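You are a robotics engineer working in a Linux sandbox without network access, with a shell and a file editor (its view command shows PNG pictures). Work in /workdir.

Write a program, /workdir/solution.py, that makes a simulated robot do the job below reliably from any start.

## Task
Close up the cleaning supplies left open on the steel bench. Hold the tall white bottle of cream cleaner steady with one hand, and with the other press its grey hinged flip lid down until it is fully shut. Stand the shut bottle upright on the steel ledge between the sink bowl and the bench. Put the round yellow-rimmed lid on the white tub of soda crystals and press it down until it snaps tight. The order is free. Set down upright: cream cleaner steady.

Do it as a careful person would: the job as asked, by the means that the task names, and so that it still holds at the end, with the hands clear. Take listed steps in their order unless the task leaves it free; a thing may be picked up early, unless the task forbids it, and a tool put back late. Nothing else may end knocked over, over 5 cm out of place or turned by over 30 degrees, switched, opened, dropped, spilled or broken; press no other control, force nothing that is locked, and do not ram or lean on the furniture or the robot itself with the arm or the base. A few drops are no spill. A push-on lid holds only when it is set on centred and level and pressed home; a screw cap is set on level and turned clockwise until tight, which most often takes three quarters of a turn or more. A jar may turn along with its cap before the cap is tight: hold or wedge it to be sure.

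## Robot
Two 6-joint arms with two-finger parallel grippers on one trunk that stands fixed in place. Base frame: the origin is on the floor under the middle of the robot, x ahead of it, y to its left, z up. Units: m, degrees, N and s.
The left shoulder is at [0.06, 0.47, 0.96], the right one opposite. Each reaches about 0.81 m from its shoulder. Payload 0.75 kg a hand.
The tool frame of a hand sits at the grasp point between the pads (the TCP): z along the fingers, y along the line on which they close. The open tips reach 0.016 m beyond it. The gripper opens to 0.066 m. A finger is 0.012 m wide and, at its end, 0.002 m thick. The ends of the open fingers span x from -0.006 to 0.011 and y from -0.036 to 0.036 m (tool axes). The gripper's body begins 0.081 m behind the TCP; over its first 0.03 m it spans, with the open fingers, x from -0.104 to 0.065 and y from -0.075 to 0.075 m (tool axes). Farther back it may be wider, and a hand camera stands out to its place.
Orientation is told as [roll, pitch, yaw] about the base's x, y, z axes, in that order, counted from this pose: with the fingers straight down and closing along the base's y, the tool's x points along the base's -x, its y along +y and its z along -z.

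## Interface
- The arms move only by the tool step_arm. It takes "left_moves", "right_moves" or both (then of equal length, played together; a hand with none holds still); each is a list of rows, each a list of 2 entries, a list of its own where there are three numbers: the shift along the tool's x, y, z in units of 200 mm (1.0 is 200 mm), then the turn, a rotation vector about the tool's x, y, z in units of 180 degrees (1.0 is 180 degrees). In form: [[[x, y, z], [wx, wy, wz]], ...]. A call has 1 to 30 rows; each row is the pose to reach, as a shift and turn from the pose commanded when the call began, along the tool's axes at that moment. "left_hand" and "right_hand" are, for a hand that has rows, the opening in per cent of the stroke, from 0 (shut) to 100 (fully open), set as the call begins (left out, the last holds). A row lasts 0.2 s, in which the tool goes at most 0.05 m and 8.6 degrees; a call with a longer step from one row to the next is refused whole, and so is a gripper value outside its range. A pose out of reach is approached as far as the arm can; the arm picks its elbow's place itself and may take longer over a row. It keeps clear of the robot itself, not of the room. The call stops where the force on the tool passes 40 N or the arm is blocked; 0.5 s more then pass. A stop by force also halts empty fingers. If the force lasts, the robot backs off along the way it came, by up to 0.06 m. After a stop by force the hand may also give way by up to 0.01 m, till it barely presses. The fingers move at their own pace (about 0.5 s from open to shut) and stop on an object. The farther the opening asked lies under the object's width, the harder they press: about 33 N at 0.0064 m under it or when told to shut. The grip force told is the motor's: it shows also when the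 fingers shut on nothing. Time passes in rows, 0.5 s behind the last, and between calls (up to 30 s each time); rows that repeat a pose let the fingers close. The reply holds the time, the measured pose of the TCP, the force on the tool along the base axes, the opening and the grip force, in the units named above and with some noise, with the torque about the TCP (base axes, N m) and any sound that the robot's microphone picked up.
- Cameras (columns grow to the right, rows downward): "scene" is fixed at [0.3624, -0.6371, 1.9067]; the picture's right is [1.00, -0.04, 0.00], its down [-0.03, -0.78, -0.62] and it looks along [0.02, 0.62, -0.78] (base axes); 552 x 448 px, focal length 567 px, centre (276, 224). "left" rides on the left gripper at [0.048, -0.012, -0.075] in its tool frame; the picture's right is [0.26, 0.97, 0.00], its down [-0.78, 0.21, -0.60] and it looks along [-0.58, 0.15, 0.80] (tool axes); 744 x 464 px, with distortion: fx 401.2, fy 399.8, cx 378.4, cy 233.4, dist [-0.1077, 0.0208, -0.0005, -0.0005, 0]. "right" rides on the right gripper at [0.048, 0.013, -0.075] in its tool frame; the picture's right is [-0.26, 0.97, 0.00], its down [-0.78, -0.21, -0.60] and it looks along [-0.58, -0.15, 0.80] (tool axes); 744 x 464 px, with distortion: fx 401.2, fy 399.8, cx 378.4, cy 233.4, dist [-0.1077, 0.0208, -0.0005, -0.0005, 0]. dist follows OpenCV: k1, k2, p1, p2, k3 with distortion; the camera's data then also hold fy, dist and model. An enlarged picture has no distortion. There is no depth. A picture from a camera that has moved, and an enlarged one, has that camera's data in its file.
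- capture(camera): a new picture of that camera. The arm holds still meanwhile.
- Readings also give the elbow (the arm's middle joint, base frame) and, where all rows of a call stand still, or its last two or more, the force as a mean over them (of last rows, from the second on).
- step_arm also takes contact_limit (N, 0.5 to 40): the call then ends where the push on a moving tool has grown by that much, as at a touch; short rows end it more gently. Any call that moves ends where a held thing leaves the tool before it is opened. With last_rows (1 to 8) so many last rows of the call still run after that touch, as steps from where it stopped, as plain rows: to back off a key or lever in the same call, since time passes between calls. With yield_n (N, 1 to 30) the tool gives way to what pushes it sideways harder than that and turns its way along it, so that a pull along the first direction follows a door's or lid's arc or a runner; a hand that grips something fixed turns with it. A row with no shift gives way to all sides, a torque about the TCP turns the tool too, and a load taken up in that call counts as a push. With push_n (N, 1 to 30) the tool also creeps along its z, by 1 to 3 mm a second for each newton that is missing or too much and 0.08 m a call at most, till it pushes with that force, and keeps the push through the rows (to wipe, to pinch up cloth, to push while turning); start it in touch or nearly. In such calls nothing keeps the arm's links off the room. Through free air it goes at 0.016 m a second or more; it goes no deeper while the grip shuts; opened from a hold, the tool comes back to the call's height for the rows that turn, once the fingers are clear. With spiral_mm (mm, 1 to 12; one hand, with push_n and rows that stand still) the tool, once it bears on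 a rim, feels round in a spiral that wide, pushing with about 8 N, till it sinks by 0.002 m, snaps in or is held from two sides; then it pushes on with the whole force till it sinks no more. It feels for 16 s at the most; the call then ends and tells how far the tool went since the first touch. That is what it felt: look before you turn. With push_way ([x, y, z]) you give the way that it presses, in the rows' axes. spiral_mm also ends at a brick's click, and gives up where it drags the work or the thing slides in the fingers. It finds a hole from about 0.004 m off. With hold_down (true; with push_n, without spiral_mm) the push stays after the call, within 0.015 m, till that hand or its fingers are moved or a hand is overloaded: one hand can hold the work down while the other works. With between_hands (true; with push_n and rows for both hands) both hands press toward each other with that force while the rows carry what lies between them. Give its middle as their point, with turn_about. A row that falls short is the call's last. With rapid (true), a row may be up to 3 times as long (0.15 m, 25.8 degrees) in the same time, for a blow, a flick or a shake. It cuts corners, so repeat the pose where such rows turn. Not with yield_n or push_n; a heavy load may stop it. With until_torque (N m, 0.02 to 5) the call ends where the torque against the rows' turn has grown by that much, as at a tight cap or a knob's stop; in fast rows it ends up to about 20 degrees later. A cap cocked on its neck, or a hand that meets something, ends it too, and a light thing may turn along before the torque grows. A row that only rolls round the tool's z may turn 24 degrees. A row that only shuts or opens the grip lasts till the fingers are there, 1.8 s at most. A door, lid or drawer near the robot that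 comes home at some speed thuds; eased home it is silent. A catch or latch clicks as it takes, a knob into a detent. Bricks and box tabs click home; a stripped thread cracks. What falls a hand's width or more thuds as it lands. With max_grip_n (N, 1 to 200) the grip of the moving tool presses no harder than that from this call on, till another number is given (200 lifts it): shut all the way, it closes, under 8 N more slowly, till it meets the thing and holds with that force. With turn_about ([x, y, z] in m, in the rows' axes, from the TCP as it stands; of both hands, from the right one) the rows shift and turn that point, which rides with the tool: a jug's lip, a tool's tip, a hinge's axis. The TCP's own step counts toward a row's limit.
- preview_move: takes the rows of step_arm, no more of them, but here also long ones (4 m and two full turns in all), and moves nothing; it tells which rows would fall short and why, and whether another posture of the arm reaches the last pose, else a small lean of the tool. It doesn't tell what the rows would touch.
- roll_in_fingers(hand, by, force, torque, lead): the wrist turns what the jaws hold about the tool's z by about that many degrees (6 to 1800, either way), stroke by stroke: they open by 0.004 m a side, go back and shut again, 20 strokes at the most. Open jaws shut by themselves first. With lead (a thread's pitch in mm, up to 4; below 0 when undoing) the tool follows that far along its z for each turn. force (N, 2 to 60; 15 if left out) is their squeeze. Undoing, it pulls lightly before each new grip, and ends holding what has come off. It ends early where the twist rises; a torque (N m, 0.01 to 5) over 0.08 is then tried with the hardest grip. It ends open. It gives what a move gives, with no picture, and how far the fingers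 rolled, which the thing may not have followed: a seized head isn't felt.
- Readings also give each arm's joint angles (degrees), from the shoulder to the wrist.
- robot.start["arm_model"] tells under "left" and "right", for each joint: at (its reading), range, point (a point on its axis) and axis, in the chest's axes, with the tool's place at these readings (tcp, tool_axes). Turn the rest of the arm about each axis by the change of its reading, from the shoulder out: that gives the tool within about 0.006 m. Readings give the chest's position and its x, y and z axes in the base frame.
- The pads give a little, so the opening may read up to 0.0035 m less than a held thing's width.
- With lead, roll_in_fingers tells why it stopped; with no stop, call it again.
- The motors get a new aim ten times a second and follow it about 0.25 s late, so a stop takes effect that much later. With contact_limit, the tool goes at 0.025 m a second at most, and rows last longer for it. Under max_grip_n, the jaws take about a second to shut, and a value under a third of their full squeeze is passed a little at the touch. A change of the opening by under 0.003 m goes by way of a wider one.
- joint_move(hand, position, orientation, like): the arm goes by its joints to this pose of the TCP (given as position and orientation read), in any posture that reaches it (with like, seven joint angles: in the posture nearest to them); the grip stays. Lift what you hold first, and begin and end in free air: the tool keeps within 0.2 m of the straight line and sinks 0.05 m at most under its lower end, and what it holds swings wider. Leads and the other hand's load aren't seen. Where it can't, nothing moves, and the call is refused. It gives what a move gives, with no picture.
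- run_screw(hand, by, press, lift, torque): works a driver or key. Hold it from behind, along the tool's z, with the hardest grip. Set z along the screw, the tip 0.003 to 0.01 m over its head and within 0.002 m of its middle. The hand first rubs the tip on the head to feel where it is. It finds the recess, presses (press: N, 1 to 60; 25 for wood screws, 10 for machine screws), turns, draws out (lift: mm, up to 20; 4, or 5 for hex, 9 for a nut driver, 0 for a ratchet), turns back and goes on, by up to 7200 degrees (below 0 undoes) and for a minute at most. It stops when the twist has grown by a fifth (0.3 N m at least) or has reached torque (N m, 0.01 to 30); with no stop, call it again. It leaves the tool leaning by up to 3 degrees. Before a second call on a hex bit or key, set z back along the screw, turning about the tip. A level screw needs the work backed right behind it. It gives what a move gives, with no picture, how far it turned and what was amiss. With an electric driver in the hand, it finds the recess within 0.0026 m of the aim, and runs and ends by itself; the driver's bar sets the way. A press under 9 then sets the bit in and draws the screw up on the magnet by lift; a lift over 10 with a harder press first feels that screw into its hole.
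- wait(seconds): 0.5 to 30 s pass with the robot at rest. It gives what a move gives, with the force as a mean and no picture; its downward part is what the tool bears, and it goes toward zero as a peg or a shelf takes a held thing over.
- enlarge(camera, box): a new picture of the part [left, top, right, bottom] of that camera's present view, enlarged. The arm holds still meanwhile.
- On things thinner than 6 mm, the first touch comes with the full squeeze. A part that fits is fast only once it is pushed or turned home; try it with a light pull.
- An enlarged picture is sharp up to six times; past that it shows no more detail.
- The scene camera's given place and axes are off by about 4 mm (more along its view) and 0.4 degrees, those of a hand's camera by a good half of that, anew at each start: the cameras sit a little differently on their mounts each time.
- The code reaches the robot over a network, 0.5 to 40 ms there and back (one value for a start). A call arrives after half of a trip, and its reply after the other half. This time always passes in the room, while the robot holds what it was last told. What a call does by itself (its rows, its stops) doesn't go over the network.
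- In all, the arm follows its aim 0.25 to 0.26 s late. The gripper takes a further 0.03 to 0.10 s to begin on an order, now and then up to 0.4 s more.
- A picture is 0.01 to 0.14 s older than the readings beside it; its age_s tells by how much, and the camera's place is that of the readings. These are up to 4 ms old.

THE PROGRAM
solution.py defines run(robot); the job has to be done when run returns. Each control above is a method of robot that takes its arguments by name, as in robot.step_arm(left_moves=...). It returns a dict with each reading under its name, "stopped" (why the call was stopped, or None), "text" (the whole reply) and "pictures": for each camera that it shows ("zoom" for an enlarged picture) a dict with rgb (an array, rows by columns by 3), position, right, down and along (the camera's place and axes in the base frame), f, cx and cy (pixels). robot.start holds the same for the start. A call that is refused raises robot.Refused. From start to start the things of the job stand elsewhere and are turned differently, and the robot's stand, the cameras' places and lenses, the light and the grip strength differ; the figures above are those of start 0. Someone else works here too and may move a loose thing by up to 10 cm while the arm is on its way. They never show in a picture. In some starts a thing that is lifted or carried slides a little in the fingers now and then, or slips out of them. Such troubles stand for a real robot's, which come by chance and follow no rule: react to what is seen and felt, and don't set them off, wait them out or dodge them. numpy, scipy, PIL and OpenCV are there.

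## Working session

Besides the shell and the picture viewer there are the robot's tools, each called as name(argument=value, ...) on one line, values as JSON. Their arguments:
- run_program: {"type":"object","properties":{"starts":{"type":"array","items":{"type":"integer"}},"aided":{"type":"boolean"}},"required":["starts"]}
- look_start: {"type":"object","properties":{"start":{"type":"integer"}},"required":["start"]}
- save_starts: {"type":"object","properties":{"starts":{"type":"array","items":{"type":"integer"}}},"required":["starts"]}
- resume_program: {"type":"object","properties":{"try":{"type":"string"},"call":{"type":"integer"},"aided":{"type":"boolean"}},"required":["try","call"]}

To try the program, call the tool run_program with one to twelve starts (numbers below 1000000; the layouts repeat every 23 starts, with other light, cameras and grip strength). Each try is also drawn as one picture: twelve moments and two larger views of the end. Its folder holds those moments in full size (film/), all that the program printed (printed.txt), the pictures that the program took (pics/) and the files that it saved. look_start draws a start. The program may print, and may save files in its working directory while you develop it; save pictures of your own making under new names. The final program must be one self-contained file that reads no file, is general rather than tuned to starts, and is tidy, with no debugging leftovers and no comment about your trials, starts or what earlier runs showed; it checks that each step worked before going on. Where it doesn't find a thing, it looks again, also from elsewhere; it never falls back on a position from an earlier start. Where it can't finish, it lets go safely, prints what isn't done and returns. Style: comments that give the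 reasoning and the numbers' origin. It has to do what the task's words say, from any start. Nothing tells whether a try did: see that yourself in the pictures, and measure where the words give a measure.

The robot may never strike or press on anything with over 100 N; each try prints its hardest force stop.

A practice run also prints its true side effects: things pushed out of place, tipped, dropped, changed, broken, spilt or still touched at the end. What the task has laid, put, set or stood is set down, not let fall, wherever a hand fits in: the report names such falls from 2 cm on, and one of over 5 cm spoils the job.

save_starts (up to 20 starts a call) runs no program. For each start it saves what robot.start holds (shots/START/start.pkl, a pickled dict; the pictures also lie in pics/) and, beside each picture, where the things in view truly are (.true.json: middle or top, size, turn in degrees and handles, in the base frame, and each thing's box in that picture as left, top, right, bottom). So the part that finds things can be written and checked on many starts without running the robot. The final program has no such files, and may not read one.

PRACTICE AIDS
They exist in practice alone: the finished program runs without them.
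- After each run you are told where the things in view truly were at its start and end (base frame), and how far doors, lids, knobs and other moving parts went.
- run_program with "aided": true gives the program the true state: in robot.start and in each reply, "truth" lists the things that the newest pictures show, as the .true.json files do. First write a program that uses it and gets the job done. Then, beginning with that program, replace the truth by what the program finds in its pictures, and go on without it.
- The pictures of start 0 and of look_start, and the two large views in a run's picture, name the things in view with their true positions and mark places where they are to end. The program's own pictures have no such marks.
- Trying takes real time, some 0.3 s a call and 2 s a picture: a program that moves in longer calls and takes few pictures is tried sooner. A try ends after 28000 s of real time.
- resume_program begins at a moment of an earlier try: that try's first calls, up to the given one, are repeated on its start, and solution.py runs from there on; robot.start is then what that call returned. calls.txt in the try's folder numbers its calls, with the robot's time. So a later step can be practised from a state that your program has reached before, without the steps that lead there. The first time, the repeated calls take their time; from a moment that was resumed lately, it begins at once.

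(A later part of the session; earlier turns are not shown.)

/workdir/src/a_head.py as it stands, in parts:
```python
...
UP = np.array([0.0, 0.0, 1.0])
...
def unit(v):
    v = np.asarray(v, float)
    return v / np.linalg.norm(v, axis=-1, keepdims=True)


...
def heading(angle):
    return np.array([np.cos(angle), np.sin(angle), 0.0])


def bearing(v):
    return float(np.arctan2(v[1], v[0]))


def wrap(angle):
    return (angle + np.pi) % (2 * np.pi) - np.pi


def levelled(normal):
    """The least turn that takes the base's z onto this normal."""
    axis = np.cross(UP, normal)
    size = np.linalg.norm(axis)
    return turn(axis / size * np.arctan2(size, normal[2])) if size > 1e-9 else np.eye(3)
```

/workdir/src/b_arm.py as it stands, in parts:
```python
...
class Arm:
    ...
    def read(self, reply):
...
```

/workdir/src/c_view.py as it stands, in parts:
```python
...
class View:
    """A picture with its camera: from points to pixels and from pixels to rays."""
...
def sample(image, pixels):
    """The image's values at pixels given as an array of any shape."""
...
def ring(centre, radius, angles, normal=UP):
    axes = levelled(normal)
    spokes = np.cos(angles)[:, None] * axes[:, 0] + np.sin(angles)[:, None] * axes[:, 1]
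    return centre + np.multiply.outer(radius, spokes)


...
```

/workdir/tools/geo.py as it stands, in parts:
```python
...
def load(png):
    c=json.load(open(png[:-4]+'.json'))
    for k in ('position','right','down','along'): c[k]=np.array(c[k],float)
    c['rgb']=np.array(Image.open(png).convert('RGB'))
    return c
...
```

View /workdir/view/m.png

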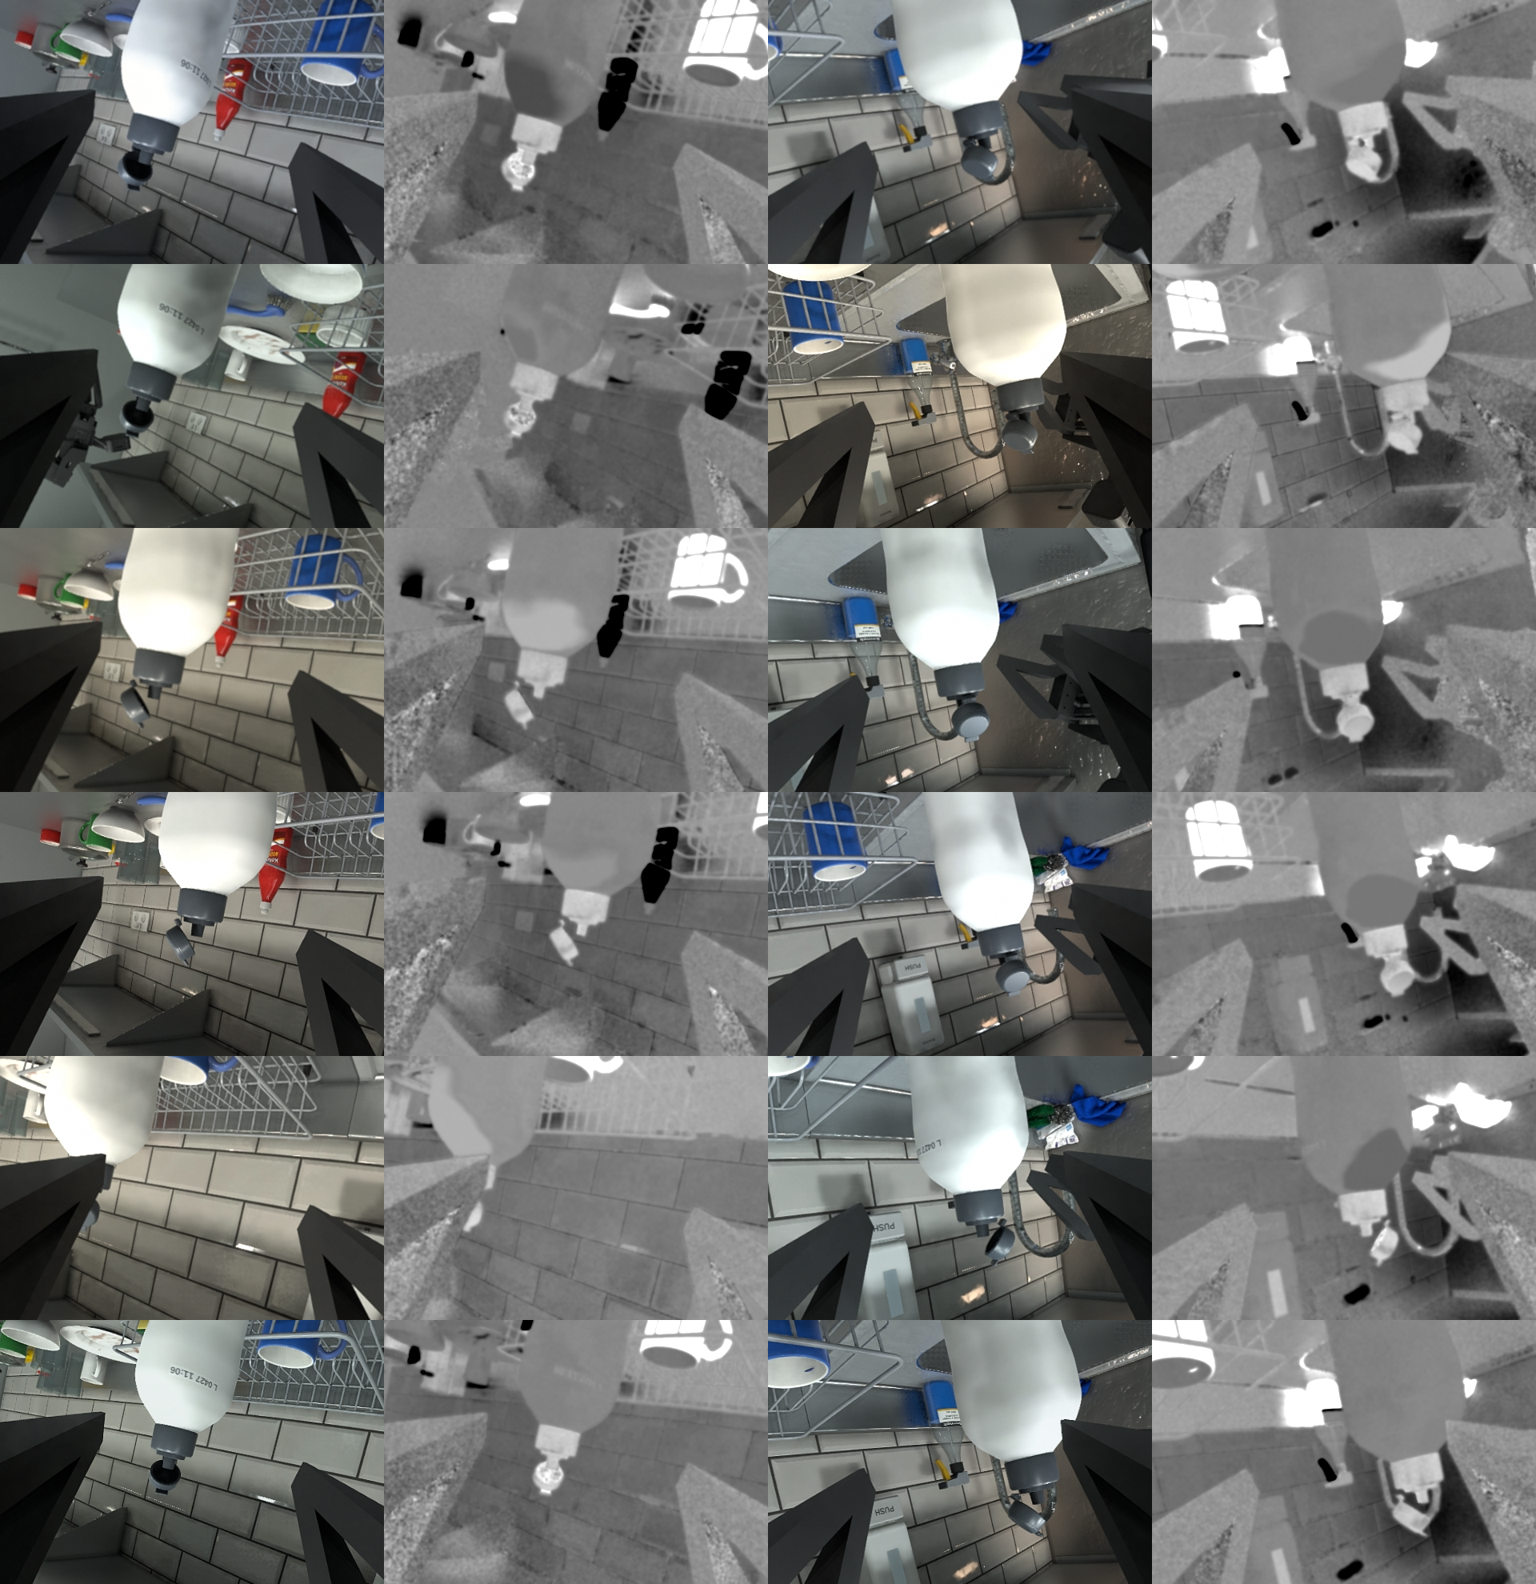

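```bash
cd /workdir && cat > src/e_cap.py <<'EOF'
# ---------------------------------------------------------------- the bottle's cap in pictures

# Measured in close pictures. The "collar" is the grey ring under the flip lid; the bottle's place
# is told by the collar's middle.
COLLAR_RADIUS = 0.0172
COLLAR_HEIGHT = 0.0190
COLLAR_OVER_FOOT = 0.275
HINGE = (0.015, 0.012)                              # out from the axis, up from the collar's middle
CUP_RADIUS = 0.0125
CUP_SPAN = (-0.001, 0.0095)                         # the shut lid's rim and top, up from the hinge


def cap_tones(view, blur):
    """Brightness and blueness, both as logarithms. The cap is about 0.17 bluer than white."""
    soft = np.log(cv2.GaussianBlur(view.rgb, (0, 0), blur) + 6)
    return np.dstack([soft.mean(2), soft[..., 2] - soft[..., 0]])


def spot_collar(view, height, nearest=0.07, farthest=0.4):
    """Roughly where a hand camera sees a bluish grey block on a white shoulder, or None."""
    tones = cap_tones(view, 1.5)
    rays = unit(view.rays(np.mgrid[8:view.size[0]:5, 8:view.size[1]:5].reshape(2, -1).T))
    places = view.eye + rays * np.geomspace(nearest, farthest, 16)[:, None, None]
    places = places[np.abs(places[..., 2] - height) < 0.02 + 0.12 * np.linalg.norm(places - view.eye, axis=2)]
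    if not len(places):
        return None
    across = unit(np.cross(UP, places - view.eye))

    def tone(spots):
        spots = np.array(spots) / 1000
        return sample(tones, view.pixels(places + spots[:, :1, None] * across + spots[:, 1:, None] * UP))

    collar = tone([(-13, -5), (0, -6), (13, -5), (-13, 4), (13, 4)])
    shoulder = tone([(-15, -17), (0, -18), (15, -17), (-20, -32), (20, -32)])
    beside = tone([(-22, -3), (-22, 5), (22, -3), (22, 5)])
    blue = np.median(collar[..., 1], axis=0)
    score = (np.clip(shoulder[..., 0].min(0) - collar[..., 0].max(0), -1, 0.8)
             + np.clip((collar[..., 1].min(0) - beside[..., 1]) / 0.15, -1, 1).mean(0)
             - np.abs(blue - shoulder[..., 1].mean(0) - 0.17) / 0.3 - np.ptp(collar[..., 1], axis=0) / 0.3)
    return places[score.argmax()] if score.max() > 0.5 else None


def collar_outline(eye, middle, lean):
    """Points on the collar's two sides, its lower and its upper edge, and the way out of each."""
    across = unit(np.cross(UP, middle - eye))
    up = unit(UP + lean * across)
    across = unit(np.cross(up, middle - eye))
    front = np.cross(up, across)
    behind = np.arcsin(COLLAR_RADIUS / np.linalg.norm((middle - eye)[:2]))
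    levels = np.linspace(-0.4, 0.3, 10)[:, None] * COLLAR_HEIGHT
    arc = np.linspace(-1.1, 1.1, 20)[:, None]
    sides = [middle + levels * up + COLLAR_RADIUS * (s * np.cos(behind) * across + np.sin(behind) * front)
             for s in (-1, 1)]
    lower = middle - COLLAR_HEIGHT / 2 * up + COLLAR_RADIUS * (np.sin(arc) * across + np.cos(arc) * front)
    return np.concatenate(sides + [lower]), np.repeat([-across, across, -up], [10, 10, 20], 0)


def fit_collar(view, middle):
    """The collar's middle and its axis from its edges, starting from a rough place; or None."""
    tones = cap_tones(view, 0.8)
    pose = np.zeros(4)
    for reach in (0.005, 0.003, 0.0015):
        points, outward = collar_outline(view.eye, middle + pose[:3] / 1000, pose[3] / 100)
        pixels = view.pixels(points + np.linspace(-reach - 0.001, reach + 0.001, 81)[:, None, None] * outward)
        out = unit(pixels[-1] - pixels[0])
        pitch = np.linalg.norm(pixels[1] - pixels[0], axis=1).mean()
        wide = int(np.clip(2.5 / pitch, 2, 20))
        tone = sample(tones, pixels)
        step = tone[2 * wide:] - tone[:-2 * wide]
        # The sides part the cap from something less blue, the lower edge from something brighter.
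        likely = np.c_[np.clip(-step[:, :20, 1] / 0.12, 0.05, 1), np.clip(step[:, 20:, 0] / 0.6, 0.05, 1)]
        slope = ndimage.gaussian_filter1d(sample(view.rgb, pixels), 1 / pitch, axis=0, order=1)
        strength = np.sqrt(np.linalg.norm(slope[wide:-wide], axis=2) / pitch) * likely
        found = pixels[wide + strength.argmax(0), np.arange(len(points))]
        good = (strength.max(0) > 0.7) & view.inside(found, 3)

        def misfit(x):
            seen = view.pixels(collar_outline(view.eye, middle + x[:3] / 1000, x[3] / 100)[0])
            return np.r_[np.sum((seen - found) * out, 1) * good, 0.02 * x[:3], 0.1 * x[3]]

        fit = least_squares(misfit, pose, loss="cauchy", f_scale=1.0)
        pose = fit.x
    fitting = good & (np.abs(fit.fun[:-4]) < 1.3)
    if min(fitting[:10].sum(), fitting[10:20].sum()) < 4 or fitting[20:].sum() < 9:
        return None
    middle = middle + pose[:3] / 1000
    return middle, unit(UP + pose[3] / 100 * unit(np.cross(UP, middle - view.eye)))


def flip_lid_points(middle, up, hinge, angle):
    """The flip lid's rim, its top edge and its thumb tab, with the hinge at that bearing."""
    back = levelled(up) @ heading(hinge)
    side = np.cross(up, back)
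    ahead = -np.cos(angle) * back + np.sin(angle) * up
    normal = np.sin(angle) * back + np.cos(angle) * up
    centre = middle + HINGE[0] * back + HINGE[1] * up + HINGE[0] * ahead
    around = np.linspace(0, 2 * np.pi, 20, endpoint=False)[:, None]
    circle = centre + CUP_RADIUS * (np.cos(around) * ahead + np.sin(around) * side)
    tab = np.array([centre + a * ahead + s * side + n * normal
                    for a in (0.011, 0.0165) for s in (-0.004, 0.004) for n in (0.0065, 0.0085)])
    return circle + CUP_SPAN[0] * normal, circle + CUP_SPAN[1] * normal, tab


def flip_lid_scores(view, middle, up, hinges, angles):
    """How well each hinge bearing and opening angle explains the cap-coloured pixels (about 0..1)."""
    tones = cap_tones(view, 1.0)
    across = unit(np.cross(up, middle - view.eye))
    # A patch of 70 by 50 mm over the collar, drawn at three pixels a millimetre.
    grid = np.mgrid[0:150, 0:210] / 3000
    patch = sample(tones, view.pixels(middle + (grid[1, ..., None] - 0.035) * across + grid[0, ..., None] * up))
    ahead = np.cross(across, up)

    def covered(points):
        rays = points - view.eye
        flat = view.eye + rays * (((middle - view.eye) @ ahead) / (rays @ ahead))[:, None] - middle
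        corners = np.stack([flat @ across + 0.035, flat @ up], 1) * 3000 * 16
        return cv2.fillConvexPoly(np.zeros((150, 210), np.uint8), cv2.convexHull(corners.astype(np.int32)), 1, shift=4) > 0

    around = np.linspace(0, 2 * np.pi, 24)
    fixed = covered(np.concatenate([ring(middle + z * up, COLLAR_RADIUS, around, up) for z in (-0.01, 0.0095)]))
    light, blue = np.median(patch[:12, 70:140], axis=(0, 1))
    for radius, top in ((0.011, 0.013), (0.0045, 0.021)):                # the step and the nozzle
        fixed |= covered(np.concatenate([ring(middle + z * up, radius, around, up) for z in (0, top)]))
    dark = np.clip((light - 0.55 - patch[..., 0]) / 0.3, -1, 1) * ~fixed
    capped = np.clip((patch[..., 1] - blue + 0.085) / 0.05, -1, 1) * ~fixed
    scores = np.zeros((len(hinges), len(angles)))
    for i, hinge in enumerate(hinges):
        for j, angle in enumerate(angles):
            rim, top, tab = flip_lid_points(middle, up, hinge, angle)
            cup = covered(np.concatenate([rim, top]))
            scores[i, j] = capped[cup | covered(tab)].sum()
            if (top[0] - rim[0]) @ (view.eye - rim.mean(0)) < 0:          # the dark inside shows
                inside = covered(rim.mean(0) + 0.85 * (rim - rim.mean(0)))
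                scores[i, j] += (np.maximum(capped, dark) - capped + 0.5 * dark)[inside].sum()
    return scores / 4000


EOF
cat > tools/captest.py <<'EOF'
import sys,glob,pickle,time
sys.path.insert(0,'/workdir')
exec(''.join(open(f).read() for f in sorted(glob.glob('/workdir/src/[a-e]_*.py'))))
from PIL import Image
np.set_printoptions(precision=1,suppress=True,linewidth=200)
tiles=[]
H=np.radians(np.arange(0,360,7.5)); A=np.radians([0,10,20,30,40,45,50,55,60,70,85])
for f in sorted(glob.glob('runs/014_*/caps.pkl')):
    for x in pickle.load(open(f,'rb')):
        v=View(x['pic']); t=time.time()
        c=spot_collar(v,1.163); t1=time.time()
        r=None if c is None else fit_collar(v,c); t2=time.time()
        im=v.rgb.copy()
        if r is None: print(f[9:16],x['side'],'none',c); m=x['C'] if c is None else c
        else:
            m,up=r
            s=flip_lid_scores(v,m,up,H,A); i,j=np.unravel_index(s.argmax(),s.shape)
            far=np.abs(wrap(H-H[i]))>0.6
            print(f[9:16],x['side'],'d %.0f'%(1000*np.linalg.norm(m-v.eye)),'spot',(c-m)*1000,'err',(m-x['C'])*1000,'lean %.1f'%np.degrees(np.arccos(up[2])),'hinge err %.0f'%np.degrees(wrap(H[i]-x['hinge'])),'ang %.0f'%np.degrees(A[j]),'score %.2f other %.2f'%(s.max(),s[far].max()),'t %.2f %.2f %.2f'%(t1-t,t2-t1,time.time()-t2))
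        u=v.pixels(m+0.012*UP); w=0.04*400/np.linalg.norm(m-v.eye); k=300/(2*w)
        M=np.array([[-k,0,150+k*u[0]],[0,-k,150+k*u[1]]]); im=cv2.warpAffine(255*(im/255)**0.6,M,(300,300))
        if r is not None:
            pts=np.concatenate([collar_outline(v.eye,m,up@unit(np.cross(UP,m-v.eye)))[0],*flip_lid_points(m,up,x['hinge'],np.radians(50))])
            for q in v.pixels(pts): cv2.circle(im,tuple(np.round(M@np.r_[q,1]).astype(int)),1,(255,0,0),-1)
        tiles.append(im)
W=np.vstack([np.hstack(tiles[i:i+6]) for i in range(0,30,6)])
Image.fromarray(W.astype('uint8')).save('view/m.png')
EOF
python tools/captest.py
```

```text
start1/ left d 235 spot [ 10.4 -13.    0.5] err [  0.8 -11.2  -2.9] lean 3.7 hinge err 11 ang 70 score 1.09 other 0.87 t 0.63 0.05 0.24
start1/ left d 161 spot [ 10.  -13.2  -2.7] err [-0.1 -7.9 -1.5] lean 3.3 hinge err -4 ang 60 score 1.06 other 0.84 t 0.28 0.06 0.23
start1/ right d 224 spot [16.  21.8 -3.3] err [-1.9 -0.8 -1.3] lean 0.5 hinge err 19 ang 55 score 0.76 other 0.68 t 0.28 0.07 0.26
start1/ right d 157 spot [ 9.6 18.4  3.4] err [ 2.9  8.3 -2.1] lean 1.4 hinge err -4 ang 60 score 0.78 other 0.56 t 0.27 0.06 0.24
start12 left d 254 spot [ 19.8 -59.4  -5.1] err [ -6.3 -25.   -1.8] lean 5.8 hinge err -4 ang 70 score 1.03 other 0.72 t 0.36 0.07 0.22
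start12 left d 164 spot [ 12.4 -33.1   0.5] err [-13.2 -20.6  -1.1] lean 4.8 hinge err -11 ang 60 score 0.98 other 0.89 t 0.29 0.07 0.22
start12 right d 254 spot [-1.8 -2.3  3.6] err [ 8.2 15.1  4.7] lean 1.8 hinge err -11 ang 70 score 1.11 other 0.87 t 0.23 0.05 0.22
start12 right d 155 spot [-10.1 -11.2   1.8] err [ 0.3 -2.3  1.8] lean 2.3 hinge err -4 ang 50 score 0.71 other 0.60 t 0.25 0.06 0.23
start14 left d 229 spot [-2.8  4.8  3.1] err [ 10.1 -10.1   2.2] lean 2.6 hinge err 1 ang 70 score 0.28 other 0.07 t 0.33 0.05 0.23
start14 left d 160 spot [-2.5  0.9  1.6] err [ 8.  -7.1  1.4] lean 2.8 hinge err 8 ang 70 score 0.39 other 0.37 t 0.27 0.06 0.23
start14 right d 233 spot [ 9.6 16.1  3.5] err [ 0.8  4.7 13.9] lean 3.2 hinge err 8 ang 70 score 1.03 other 0.67 t 0.24 0.06 0.22
start14 right d 152 spot [3.3 4.2 6. ] err [ 1.4 -2.6 13.7] lean 3.2 hinge err 1 ang 60 score 1.07 other 0.58 t 0.26 0.07 0.24
start17 left d 239 spot [  6.5 -10.6  -0.5] err [ 12.2   2.3 -11.3] lean 3.2 hinge err 9 ang 60 score 0.39 other 0.10 t 0.36 0.05 0.22
start17 left d 150 spot [-8.1  4.8 -2.5] err [15.   4.4 -9.1] lean 1.9 hinge err 9 ang 60 score 0.41 other 0.26 t 0.25 0.06 0.24
start17 right d 261 spot [16.4 14.2 -0.9] err [ 5.4 11.1  6.5] lean 1.2 hinge err 2 ang 70 score 0.90 other 0.62 t 0.26 0.06 0.22
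start17 right d 150 spot [4.2 6.5 1.3] err [-3.   8.5  4.2] lean 0.1 hinge err 9 ang 70 score 1.03 other 0.66 t 0.26 0.05 0.23
start18 left none [0.4 0.3 1.2]
start18 left d 152 spot [ 18.9 -16.5   1.9] err [ 3.2 -3.4  6.9] lean 1.7 hinge err 8 ang 70 score 1.10 other 0.53 t 0.27 0.05 0.23
start18 right d 233 spot [10.5 14.6  1.9] err [11.   1.   6.5] lean 5.2 hinge err 8 ang 60 score 0.49 other 0.34 t 0.27 0.05 0.23
start18 right d 131 spot [19.1 18.9  0.8] err [-10.5 -17.3   4.8] lean 3.3 hinge err -67 ang 85 score 0.32 other 0.31 t 0.28 0.07 0.23
start3/ left d 260 spot [ 40.6 -39.5  -7.2] err [ 14.3  -5.6 -14.9] lean 0.2 hinge err 1 ang 70 score 1.14 other 0.71 t 0.26 0.07 0.24
start3/ left d 159 spot [ 13.2 -12.5   1.9] err [ 14.8  -1.1 -10.6] lean 0.0 hinge err 1 ang 60 score 1.13 other 0.77 t 0.30 0.05 0.25
start3/ right d 222 spot [14.2 25.2 -1.8] err [ 4.8  7.1 15. ] lean 0.2 hinge err 16 ang 60 score 0.40 other 0.25 t 0.29 0.07 0.23
start3/ right d 160 spot [24.3 29.8  5.7] err [ 4.5  6.2 13.4] lean 1.2 hinge err -7 ang 70 score 0.36 other 0.14 t 0.28 0.07 0.24
start4/ left d 239 spot [ 8.1 -9.5  2.1] err [ 3.4  1.2 -3.3] lean 2.6 hinge err -1 ang 60 score 0.97 other 0.77 t 0.45 0.06 0.32
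start4/ left d 152 spot [ 18.3 -17.9   3.9] err [ 5.4  2.  -5.1] lean 1.8 hinge err 7 ang 60 score 1.07 other 0.81 t 0.29 0.07 0.24
start4/ right d 235 spot [ 30.7  34.7 -10.7] err [ 14.7  -0.3 -10.4] lean 1.3 hinge err 7 ang 60 score 0.78 other 0.60 t 0.25 0.06 0.21
start4/ right d 159 spot [11.8 14.3 -0.5] err [12.7  0.1 -6. ] lean 1.5 hinge err -1 ang 60 score 0.89 other 0.74 t 0.27 0.06 0.23
start5/ left d 230 spot [ 13.8 -16.7  -2.6] err [ -2.3 -12.7  -9.7] lean 7.0 hinge err -21 ang 60 score 0.45 other 0.31 t 0.44 0.06 0.21
start5/ left d 156 spot [ 0.5 -1.8  0.9] err [ -6.7 -11.9  -5.9] lean 7.2 hinge err -13 ang 60 score 0.33 other 0.19 t 0.26 0.05 0.24
start5/ right d 210 spot [ 8.7 10.7 -1.6] err [ 3.8 -2.4  6.7] lean 3.9 hinge err -6 ang 70 score 1.01 other 0.60 t 0.25 0.05 0.23
start5/ right d 146 spot [6.8 9.  2.8] err [ 5.7 -3.7  5. ] lean 2.8 hinge err -6 ang 60 score 0.99 other 0.67 t 0.26 0.06 0.24
start7/ left d 250 spot [ 1.  -1.4 -1. ] err [  5.5 -11.2  -3.5] lean 2.5 hinge err 7 ang 60 score 0.57 other 0.50 t 0.40 0.05 0.22
start7/ left d 154 spot [ 15.9 -17.2   0.3] err [ -1.  -10.   -4.5] lean 2.6 hinge err 14 ang 60 score 0.50 other 0.39 t 0.30 0.06 0.25
start7/ right d 229 spot [33.3 41.8 -4.6] err [4.8 4.8 1. ] lean 1.5 hinge err -1 ang 60 score 1.00 other 0.77 t 0.28 0.08 0.23
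start7/ right d 156 spot [13.7 16.8  1.6] err [2.7 3.8 1. ] lean 1.4 hinge err 7 ang 60 score 1.05 other 0.70 t 0.32 0.06 0.25
start9/ left d 267 spot [ 37.9 -32.9  -3.5] err [11.7 -2.5 -9.5] lean 2.6 hinge err 0 ang 60 score 0.91 other 0.81 t 0.45 0.08 0.22
start9/ left d 154 spot [ 1.3 -4.3 -1.1] err [11.   2.1 -6. ] lean 1.6 hinge err -7 ang 60 score 1.00 other 0.81 t 0.27 0.05 0.24
start9/ right d 260 spot [14.4 16.7 -4.2] err [  6.    1.7 -13. ] lean 0.5 hinge err -15 ang 55 score 0.66 other 0.61 t 0.27 0.06 0.22
start9/ right d 154 spot [ 2.9  2.1 -1.9] err [  1.6   5.1 -11.6] lean 0.5 hinge err -7 ang 60 score 0.65 other 0.59 t 0.28 0.05 0.24
```

View /workdir/view/m.png

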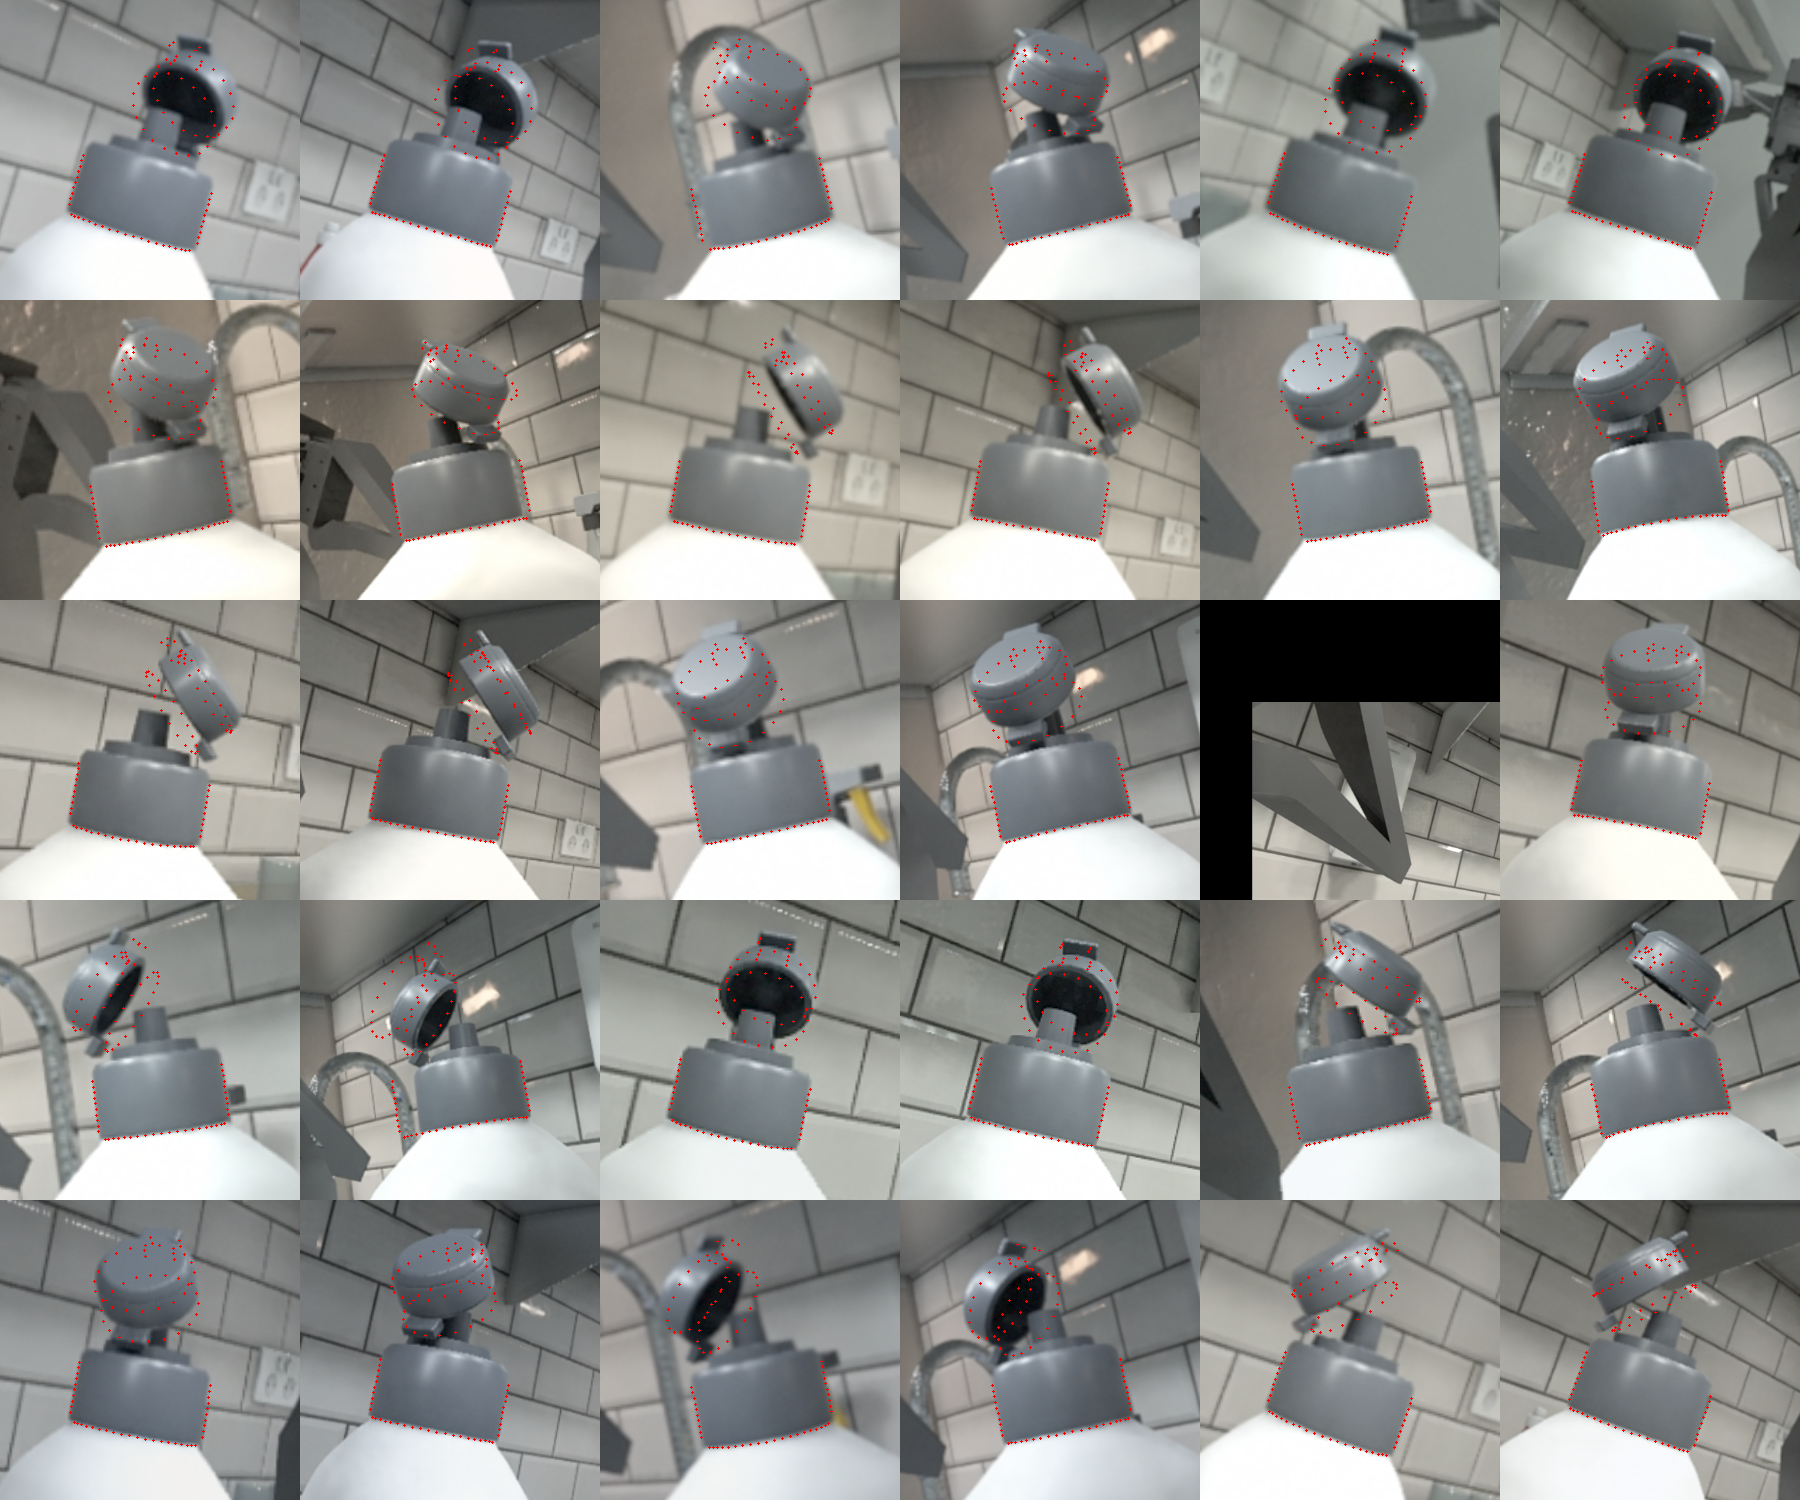

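```bash
cd /workdir && python - <<'EOF'
import re
s=open('src/e_cap.py').read()
s=s.replace("collar = tone([(-13, -5), (0, -6), (13, -5), (-13, 4), (13, 4)])","collar = tone([(-14.5, -6), (0, -6), (14.5, -6), (-14, 5), (14, 5)])")
s=s.replace("shoulder = tone([(-15, -17), (0, -18), (15, -17), (-20, -32), (20, -32)])","shoulder = tone([(-15, -14), (0, -16), (15, -14), (-20, -30), (20, -30)])")
s=s.replace("beside = tone([(-22, -3), (-22, 5), (22, -3), (22, 5)])","beside = tone([(-20.5, -3), (-20.5, 5), (20.5, -3), (20.5, 5)])")
s=s.replace("np.mgrid[8:view.size[0]:5, 8:view.size[1]:5]","np.mgrid[8:view.size[0]:4, 8:view.size[1]:4]").replace("np.geomspace(nearest, farthest, 16)","np.geomspace(nearest, farthest, 20)")
s=s.replace("for reach in (0.005, 0.003, 0.0015):","for reach in (0.006, 0.005, 0.003, 0.0015):")
open('src/e_cap.py','w').write(s)
EOF
cat > /tmp/fitdims.py <<'EOF'
import sys,glob,pickle,time
exec(''.join(open(f).read() for f in sorted(glob.glob('/workdir/src/[a-e]_*.py'))))
from scipy.optimize import minimize
data=[]
for f in sorted(glob.glob('runs/014_*/caps.pkl')):
    for x in pickle.load(open(f,'rb'))[1::2]:
        v=View(x['pic']); c=spot_collar(v,1.163); r=None if c is None else fit_collar(v,c)
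        if r is None: continue
        g=cv2.GaussianBlur(v.rgb,(0,0),1.0); g=np.log(g+6)
        gx=cv2.Sobel(g,cv2.CV_32F,1,0)/8; gy=cv2.Sobel(g,cv2.CV_32F,0,1)/8
        data.append((v,r,x['hinge'],gx,gy,cap_tones(v,1.0)))
def pts(par,middle,up,hinge,angle=np.radians(50)):
    h1,r0,r1,b0,b1,off=par
    back = levelled(up) @ heading(hinge); side = np.cross(up, back)
    ahead = -np.cos(angle) * back + np.sin(angle) * up; normal = np.sin(angle) * back + np.cos(angle) * up
    centre = middle + 0.015 * back + h1 * up + 0.015 * ahead
    a = np.linspace(0, 2 * np.pi, 60, endpoint=False)[:, None]; c=np.cos(a) * ahead + np.sin(a) * side
    return np.concatenate([centre+r0*c+b0*normal,centre+r1*c+b1*normal])
def score(p):
    par=np.r_[p,0]/1000; tot=0
    for v,(m,up),h,gx,gy,t in data:
        px=v.pixels(pts(par,m,up,h)); hull=cv2.convexHull(px.astype(np.float32))[:,0]
        hull=np.r_[hull,hull[:1]]; d=np.r_[0,np.cumsum(np.linalg.norm(np.diff(hull,axis=0),axis=1))]
        s=np.linspace(0,d[-1],80,endpoint=False); q=np.stack([np.interp(s,d,hull[:,k]) for k in (0,1)],1)
        tan=unit(np.roll(q,-1,0)-np.roll(q,1,0)); n=np.stack([tan[:,1],-tan[:,0]],1); n*=np.sign(np.sum(n*(q-q.mean(0)),1))[:,None]
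        st=sample(t,q-1.5*n)-sample(t,q+1.5*n)
        tot+=np.clip(st[:,1],-0.05,0.15).mean()+0.1*np.clip(np.abs(st[:,0]),0,0.6).mean()
    return -tot/len(data)
for p0 in ([12,12.5,12.5,2,12],[13,12.5,12,1,11]):
    r=minimize(score,p0,method='Nelder-Mead',options=dict(initial_simplex=np.r_[[p0],p0+np.eye(5)*1.0],xatol=0.05,fatol=1e-5)); print(r.x.round(2),r.fun)
EOF
python /tmp/fitdims.py
```

```text
[13.72 12.83 11.41  2.86 13.65] -0.10178814828395844
[13.72 12.82 11.55  2.86 13.62] -0.10184285789728165
```

```bash
cd /workdir && python - <<'EOF'
s=open('src/e_cap.py').read()
s=s.replace("COLLAR_HEIGHT = 0.0190","COLLAR_HEIGHT = 0.021").replace("COLLAR_OVER_FOOT = 0.275","COLLAR_OVER_FOOT = 0.2743")
s=s.replace("HINGE = (0.015, 0.012) ","HINGE = (0.015, 0.0127)").replace("CUP_RADIUS = 0.0125\n","CUP_RADII = (0.0128, 0.0115)                        # the flip lid at its rim and at its top\n")
s=s.replace("CUP_SPAN = (-0.001, 0.0095)                         # the shut lid's rim and top, up from the hinge","CUP_SPAN = (0.0029, 0.0136)                         # their heights over the hinge, when shut")
s=s.replace("circle = centre + CUP_RADIUS * (np.cos(around) * ahead + np.sin(around) * side)","spokes = np.cos(around) * ahead + np.sin(around) * side\n    rim, top = (centre + r * spokes + n * normal for r, n in zip(CUP_RADII, CUP_SPAN))")
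s=s.replace("for n in (0.0065, 0.0085)","for n in (0.009, 0.0115)").replace("return circle + CUP_SPAN[0] * normal, circle + CUP_SPAN[1] * normal, tab","return rim, top, tab")
s=s.replace("for z in (-0.01, 0.0095)","for z in (-0.0105, 0.0105)").replace("((0.011, 0.013), (0.0045, 0.021))","((0.011, 0.0137), (0.0045, 0.0217))")
s=s.replace("if (top[0] - rim[0]) @ (view.eye - rim.mean(0)) < 0: ","if (top - rim).mean(0) @ (view.eye - rim.mean(0)) < 0:")
open('src/e_cap.py','w').write(s)
EOF
python tools/captest.py
```

```text
start1/ left d 235 spot [  9.1 -15.1  -2.5] err [  1.  -11.6  -1.9] lean 3.7 hinge err 4 ang 55 score 1.09 other 0.84 t 1.27 0.07 0.25
start1/ left d 161 spot [  7.9 -11.7  -1.8] err [-0.1 -8.1 -0.5] lean 3.2 hinge err 4 ang 55 score 1.22 other 0.95 t 0.63 0.07 0.25
start1/ right d 223 spot [16.2 24.9 -4.2] err [-2.6 -1.6 -0.1] lean 0.3 hinge err 11 ang 40 score 0.64 other 0.55 t 0.47 0.08 0.25
start1/ right d 157 spot [ 9.7 15.9 -1.2] err [ 2.9  8.3 -1.1] lean 1.4 hinge err 4 ang 50 score 0.89 other 0.72 t 0.59 0.08 0.32
start12 left d 254 spot [ 17.1 -46.5  -5. ] err [ -6.5 -24.8  -0.8] lean 5.9 hinge err -4 ang 60 score 1.19 other 0.81 t 0.52 0.08 0.23
start12 left d 164 spot [  9.1 -26.6  -0.6] err [-13.3 -20.6  -0.1] lean 4.8 hinge err -11 ang 55 score 1.17 other 0.87 t 0.70 0.07 0.24
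start12 right d 222 spot [ 0.9  9.2 -1.3] err [ -4.  -14.7   7.6] lean 2.1 hinge err 4 ang 30 score 0.61 other 0.55 t 0.51 0.06 0.25
start12 right d 156 spot [-0.3  4.8  0.8] err [ 0.5 -1.9  2.8] lean 2.3 hinge err -4 ang 40 score 0.72 other 0.62 t 0.89 0.06 0.24
start14 left d 229 spot [ 14.2 -18.8  -1.6] err [ 10.1 -10.1   3.2] lean 2.6 hinge err 1 ang 50 score 0.60 other 0.17 t 0.51 0.07 0.24
start14 left d 161 spot [-1.2 -0.1  0.7] err [ 8.3 -7.3  2.4] lean 2.8 hinge err 1 ang 50 score 0.70 other 0.52 t 0.54 0.06 0.24
start14 right d 232 spot [10.6 17.7 -0.7] err [ 0.7  4.4 14.9] lean 3.2 hinge err 1 ang 50 score 1.04 other 0.83 t 0.67 0.06 0.24
start14 right d 152 spot [4.5 6.5 1.4] err [ 1.5 -2.6 14.8] lean 3.2 hinge err 1 ang 50 score 1.15 other 0.74 t 0.56 0.06 0.26
start17 left d 240 spot [  7.6 -10.7  -3.6] err [ 12.6   1.9 -10.4] lean 3.3 hinge err 2 ang 50 score 0.51 other 0.14 t 0.85 0.07 0.23
start17 left d 150 spot [ 5.9 -7.9 -2.2] err [15.4  4.2 -8.2] lean 1.9 hinge err 2 ang 50 score 0.63 other 0.29 t 0.65 0.07 0.24
start17 right d 260 spot [30.6 31.3 -3.8] err [ 4.9 10.5  7.5] lean 1.3 hinge err -6 ang 50 score 0.98 other 0.79 t 0.64 0.07 0.23
start17 right d 150 spot [-4.1 -2.5  0.6] err [-2.9  8.5  5.2] lean 0.2 hinge err 2 ang 50 score 1.13 other 0.76 t 0.69 0.06 0.24
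start18 left none [0.4 0.3 1.2]
start18 left d 152 spot [ 5.6 -5.   2.4] err [ 3.  -3.2  7.9] lean 1.6 hinge err 8 ang 55 score 1.13 other 0.67 t 0.89 0.06 0.24
start18 right d 234 spot [-3.2 -1.7  0.5] err [11.5  1.3  7.5] lean 5.2 hinge err 1 ang 50 score 0.72 other 0.48 t 0.50 0.06 0.24
start18 right d 156 spot [13.7 14.2  0.2] err [ 8.8 -2.   7. ] lean 4.4 hinge err -7 ang 50 score 0.92 other 0.70 t 0.53 0.07 0.24
start3/ left d 260 spot [ 12.5 -11.8  -4.7] err [ 14.1  -5.4 -13.9] lean 0.1 hinge err 1 ang 45 score 1.09 other 0.73 t 0.62 0.07 0.23
start3/ left d 159 spot [ 12.  -10.5  -1.1] err [14.8 -1.1 -9.6] lean 0.0 hinge err 1 ang 50 score 1.16 other 0.82 t 0.58 0.07 0.25
start3/ right d 223 spot [13.9 26.8 -1.9] err [ 4.9  7.4 16. ] lean 0.2 hinge err 8 ang 50 score 0.55 other 0.23 t 0.96 0.06 0.23
start3/ right d 161 spot [ 8.7 11.7  1.6] err [ 4.5  6.2 14.4] lean 1.2 hinge err 1 ang 50 score 0.60 other 0.24 t 0.51 0.07 0.24
start4/ left d 240 spot [  7.2 -10.3  -1.1] err [ 4.3  0.1 -2.4] lean 2.6 hinge err -1 ang 45 score 1.01 other 0.86 t 0.50 0.07 0.23
start4/ left d 152 spot [ 17.3 -15.8  -1. ] err [ 5.6  1.9 -4.1] lean 1.8 hinge err -1 ang 50 score 1.09 other 0.93 t 0.88 0.07 0.24
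start4/ right d 236 spot [27.3 29.7 -9.8] err [15.4  0.5 -9.6] lean 1.2 hinge err -1 ang 50 score 0.77 other 0.57 t 0.50 0.08 0.23
start4/ right d 159 spot [10.5 12.2 -1.6] err [12.9  0.2 -5. ] lean 1.6 hinge err -1 ang 50 score 0.92 other 0.79 t 0.96 0.06 0.23
start5/ left d 230 spot [ 13.5 -18.1  -3.3] err [ -2.  -13.2  -8.8] lean 6.9 hinge err -6 ang 50 score 0.61 other 0.36 t 0.53 0.07 0.23
start5/ left d 156 spot [ 2.7 -2.3  0.1] err [ -6.8 -12.1  -4.9] lean 7.1 hinge err 2 ang 50 score 0.55 other 0.22 t 0.54 0.07 0.23
start5/ right d 210 spot [-0.6  1.  -1.2] err [ 3.8 -2.5  7.7] lean 3.9 hinge err -6 ang 50 score 1.03 other 0.68 t 0.54 0.06 0.24
start5/ right d 147 spot [ 7.4 10.6  0.1] err [ 6.  -3.4  6. ] lean 2.9 hinge err -6 ang 50 score 1.12 other 0.76 t 0.59 0.07 0.26
start7/ left d 250 spot [ 2.1 -2.6 -0.2] err [  5.5 -11.2  -2.5] lean 2.4 hinge err -1 ang 50 score 0.79 other 0.75 t 0.80 0.05 0.24
start7/ left d 154 spot [ 3.  -4.6  0.8] err [ -0.8 -10.2  -3.5] lean 2.6 hinge err -1 ang 50 score 0.72 other 0.55 t 0.65 0.06 0.24
start7/ right d 229 spot [15.4 18.7 -4.1] err [4.8 4.7 2.1] lean 1.5 hinge err -1 ang 50 score 1.02 other 0.85 t 0.57 0.07 0.24
start7/ right d 156 spot [ 1.8  3.7 -1.3] err [2.9 3.9 2. ] lean 1.3 hinge err -1 ang 50 score 1.13 other 0.85 t 0.71 0.07 0.25
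start9/ left d 267 spot [ 6.6 -7.4 -0.8] err [12.2 -2.9 -8.6] lean 2.7 hinge err 0 ang 50 score 0.94 other 0.87 t 0.53 0.06 0.24
start9/ left d 154 spot [ 16.3 -13.4  -0.9] err [10.9  2.2 -5. ] lean 1.5 hinge err 0 ang 50 score 1.00 other 0.98 t 0.94 0.07 0.25
start9/ right d 260 spot [29.7 31.  -7.7] err [  6.3   2.  -12. ] lean 0.4 hinge err -7 ang 45 score 0.79 other 0.66 t 0.50 0.07 0.23
start9/ right d 136 spot [10.9 22.  -4.1] err [ -7.8 -11.4  -9. ] lean 0.4 hinge err -15 ang 40 score 0.35 other 0.27 t 0.55 0.07 0.25
```

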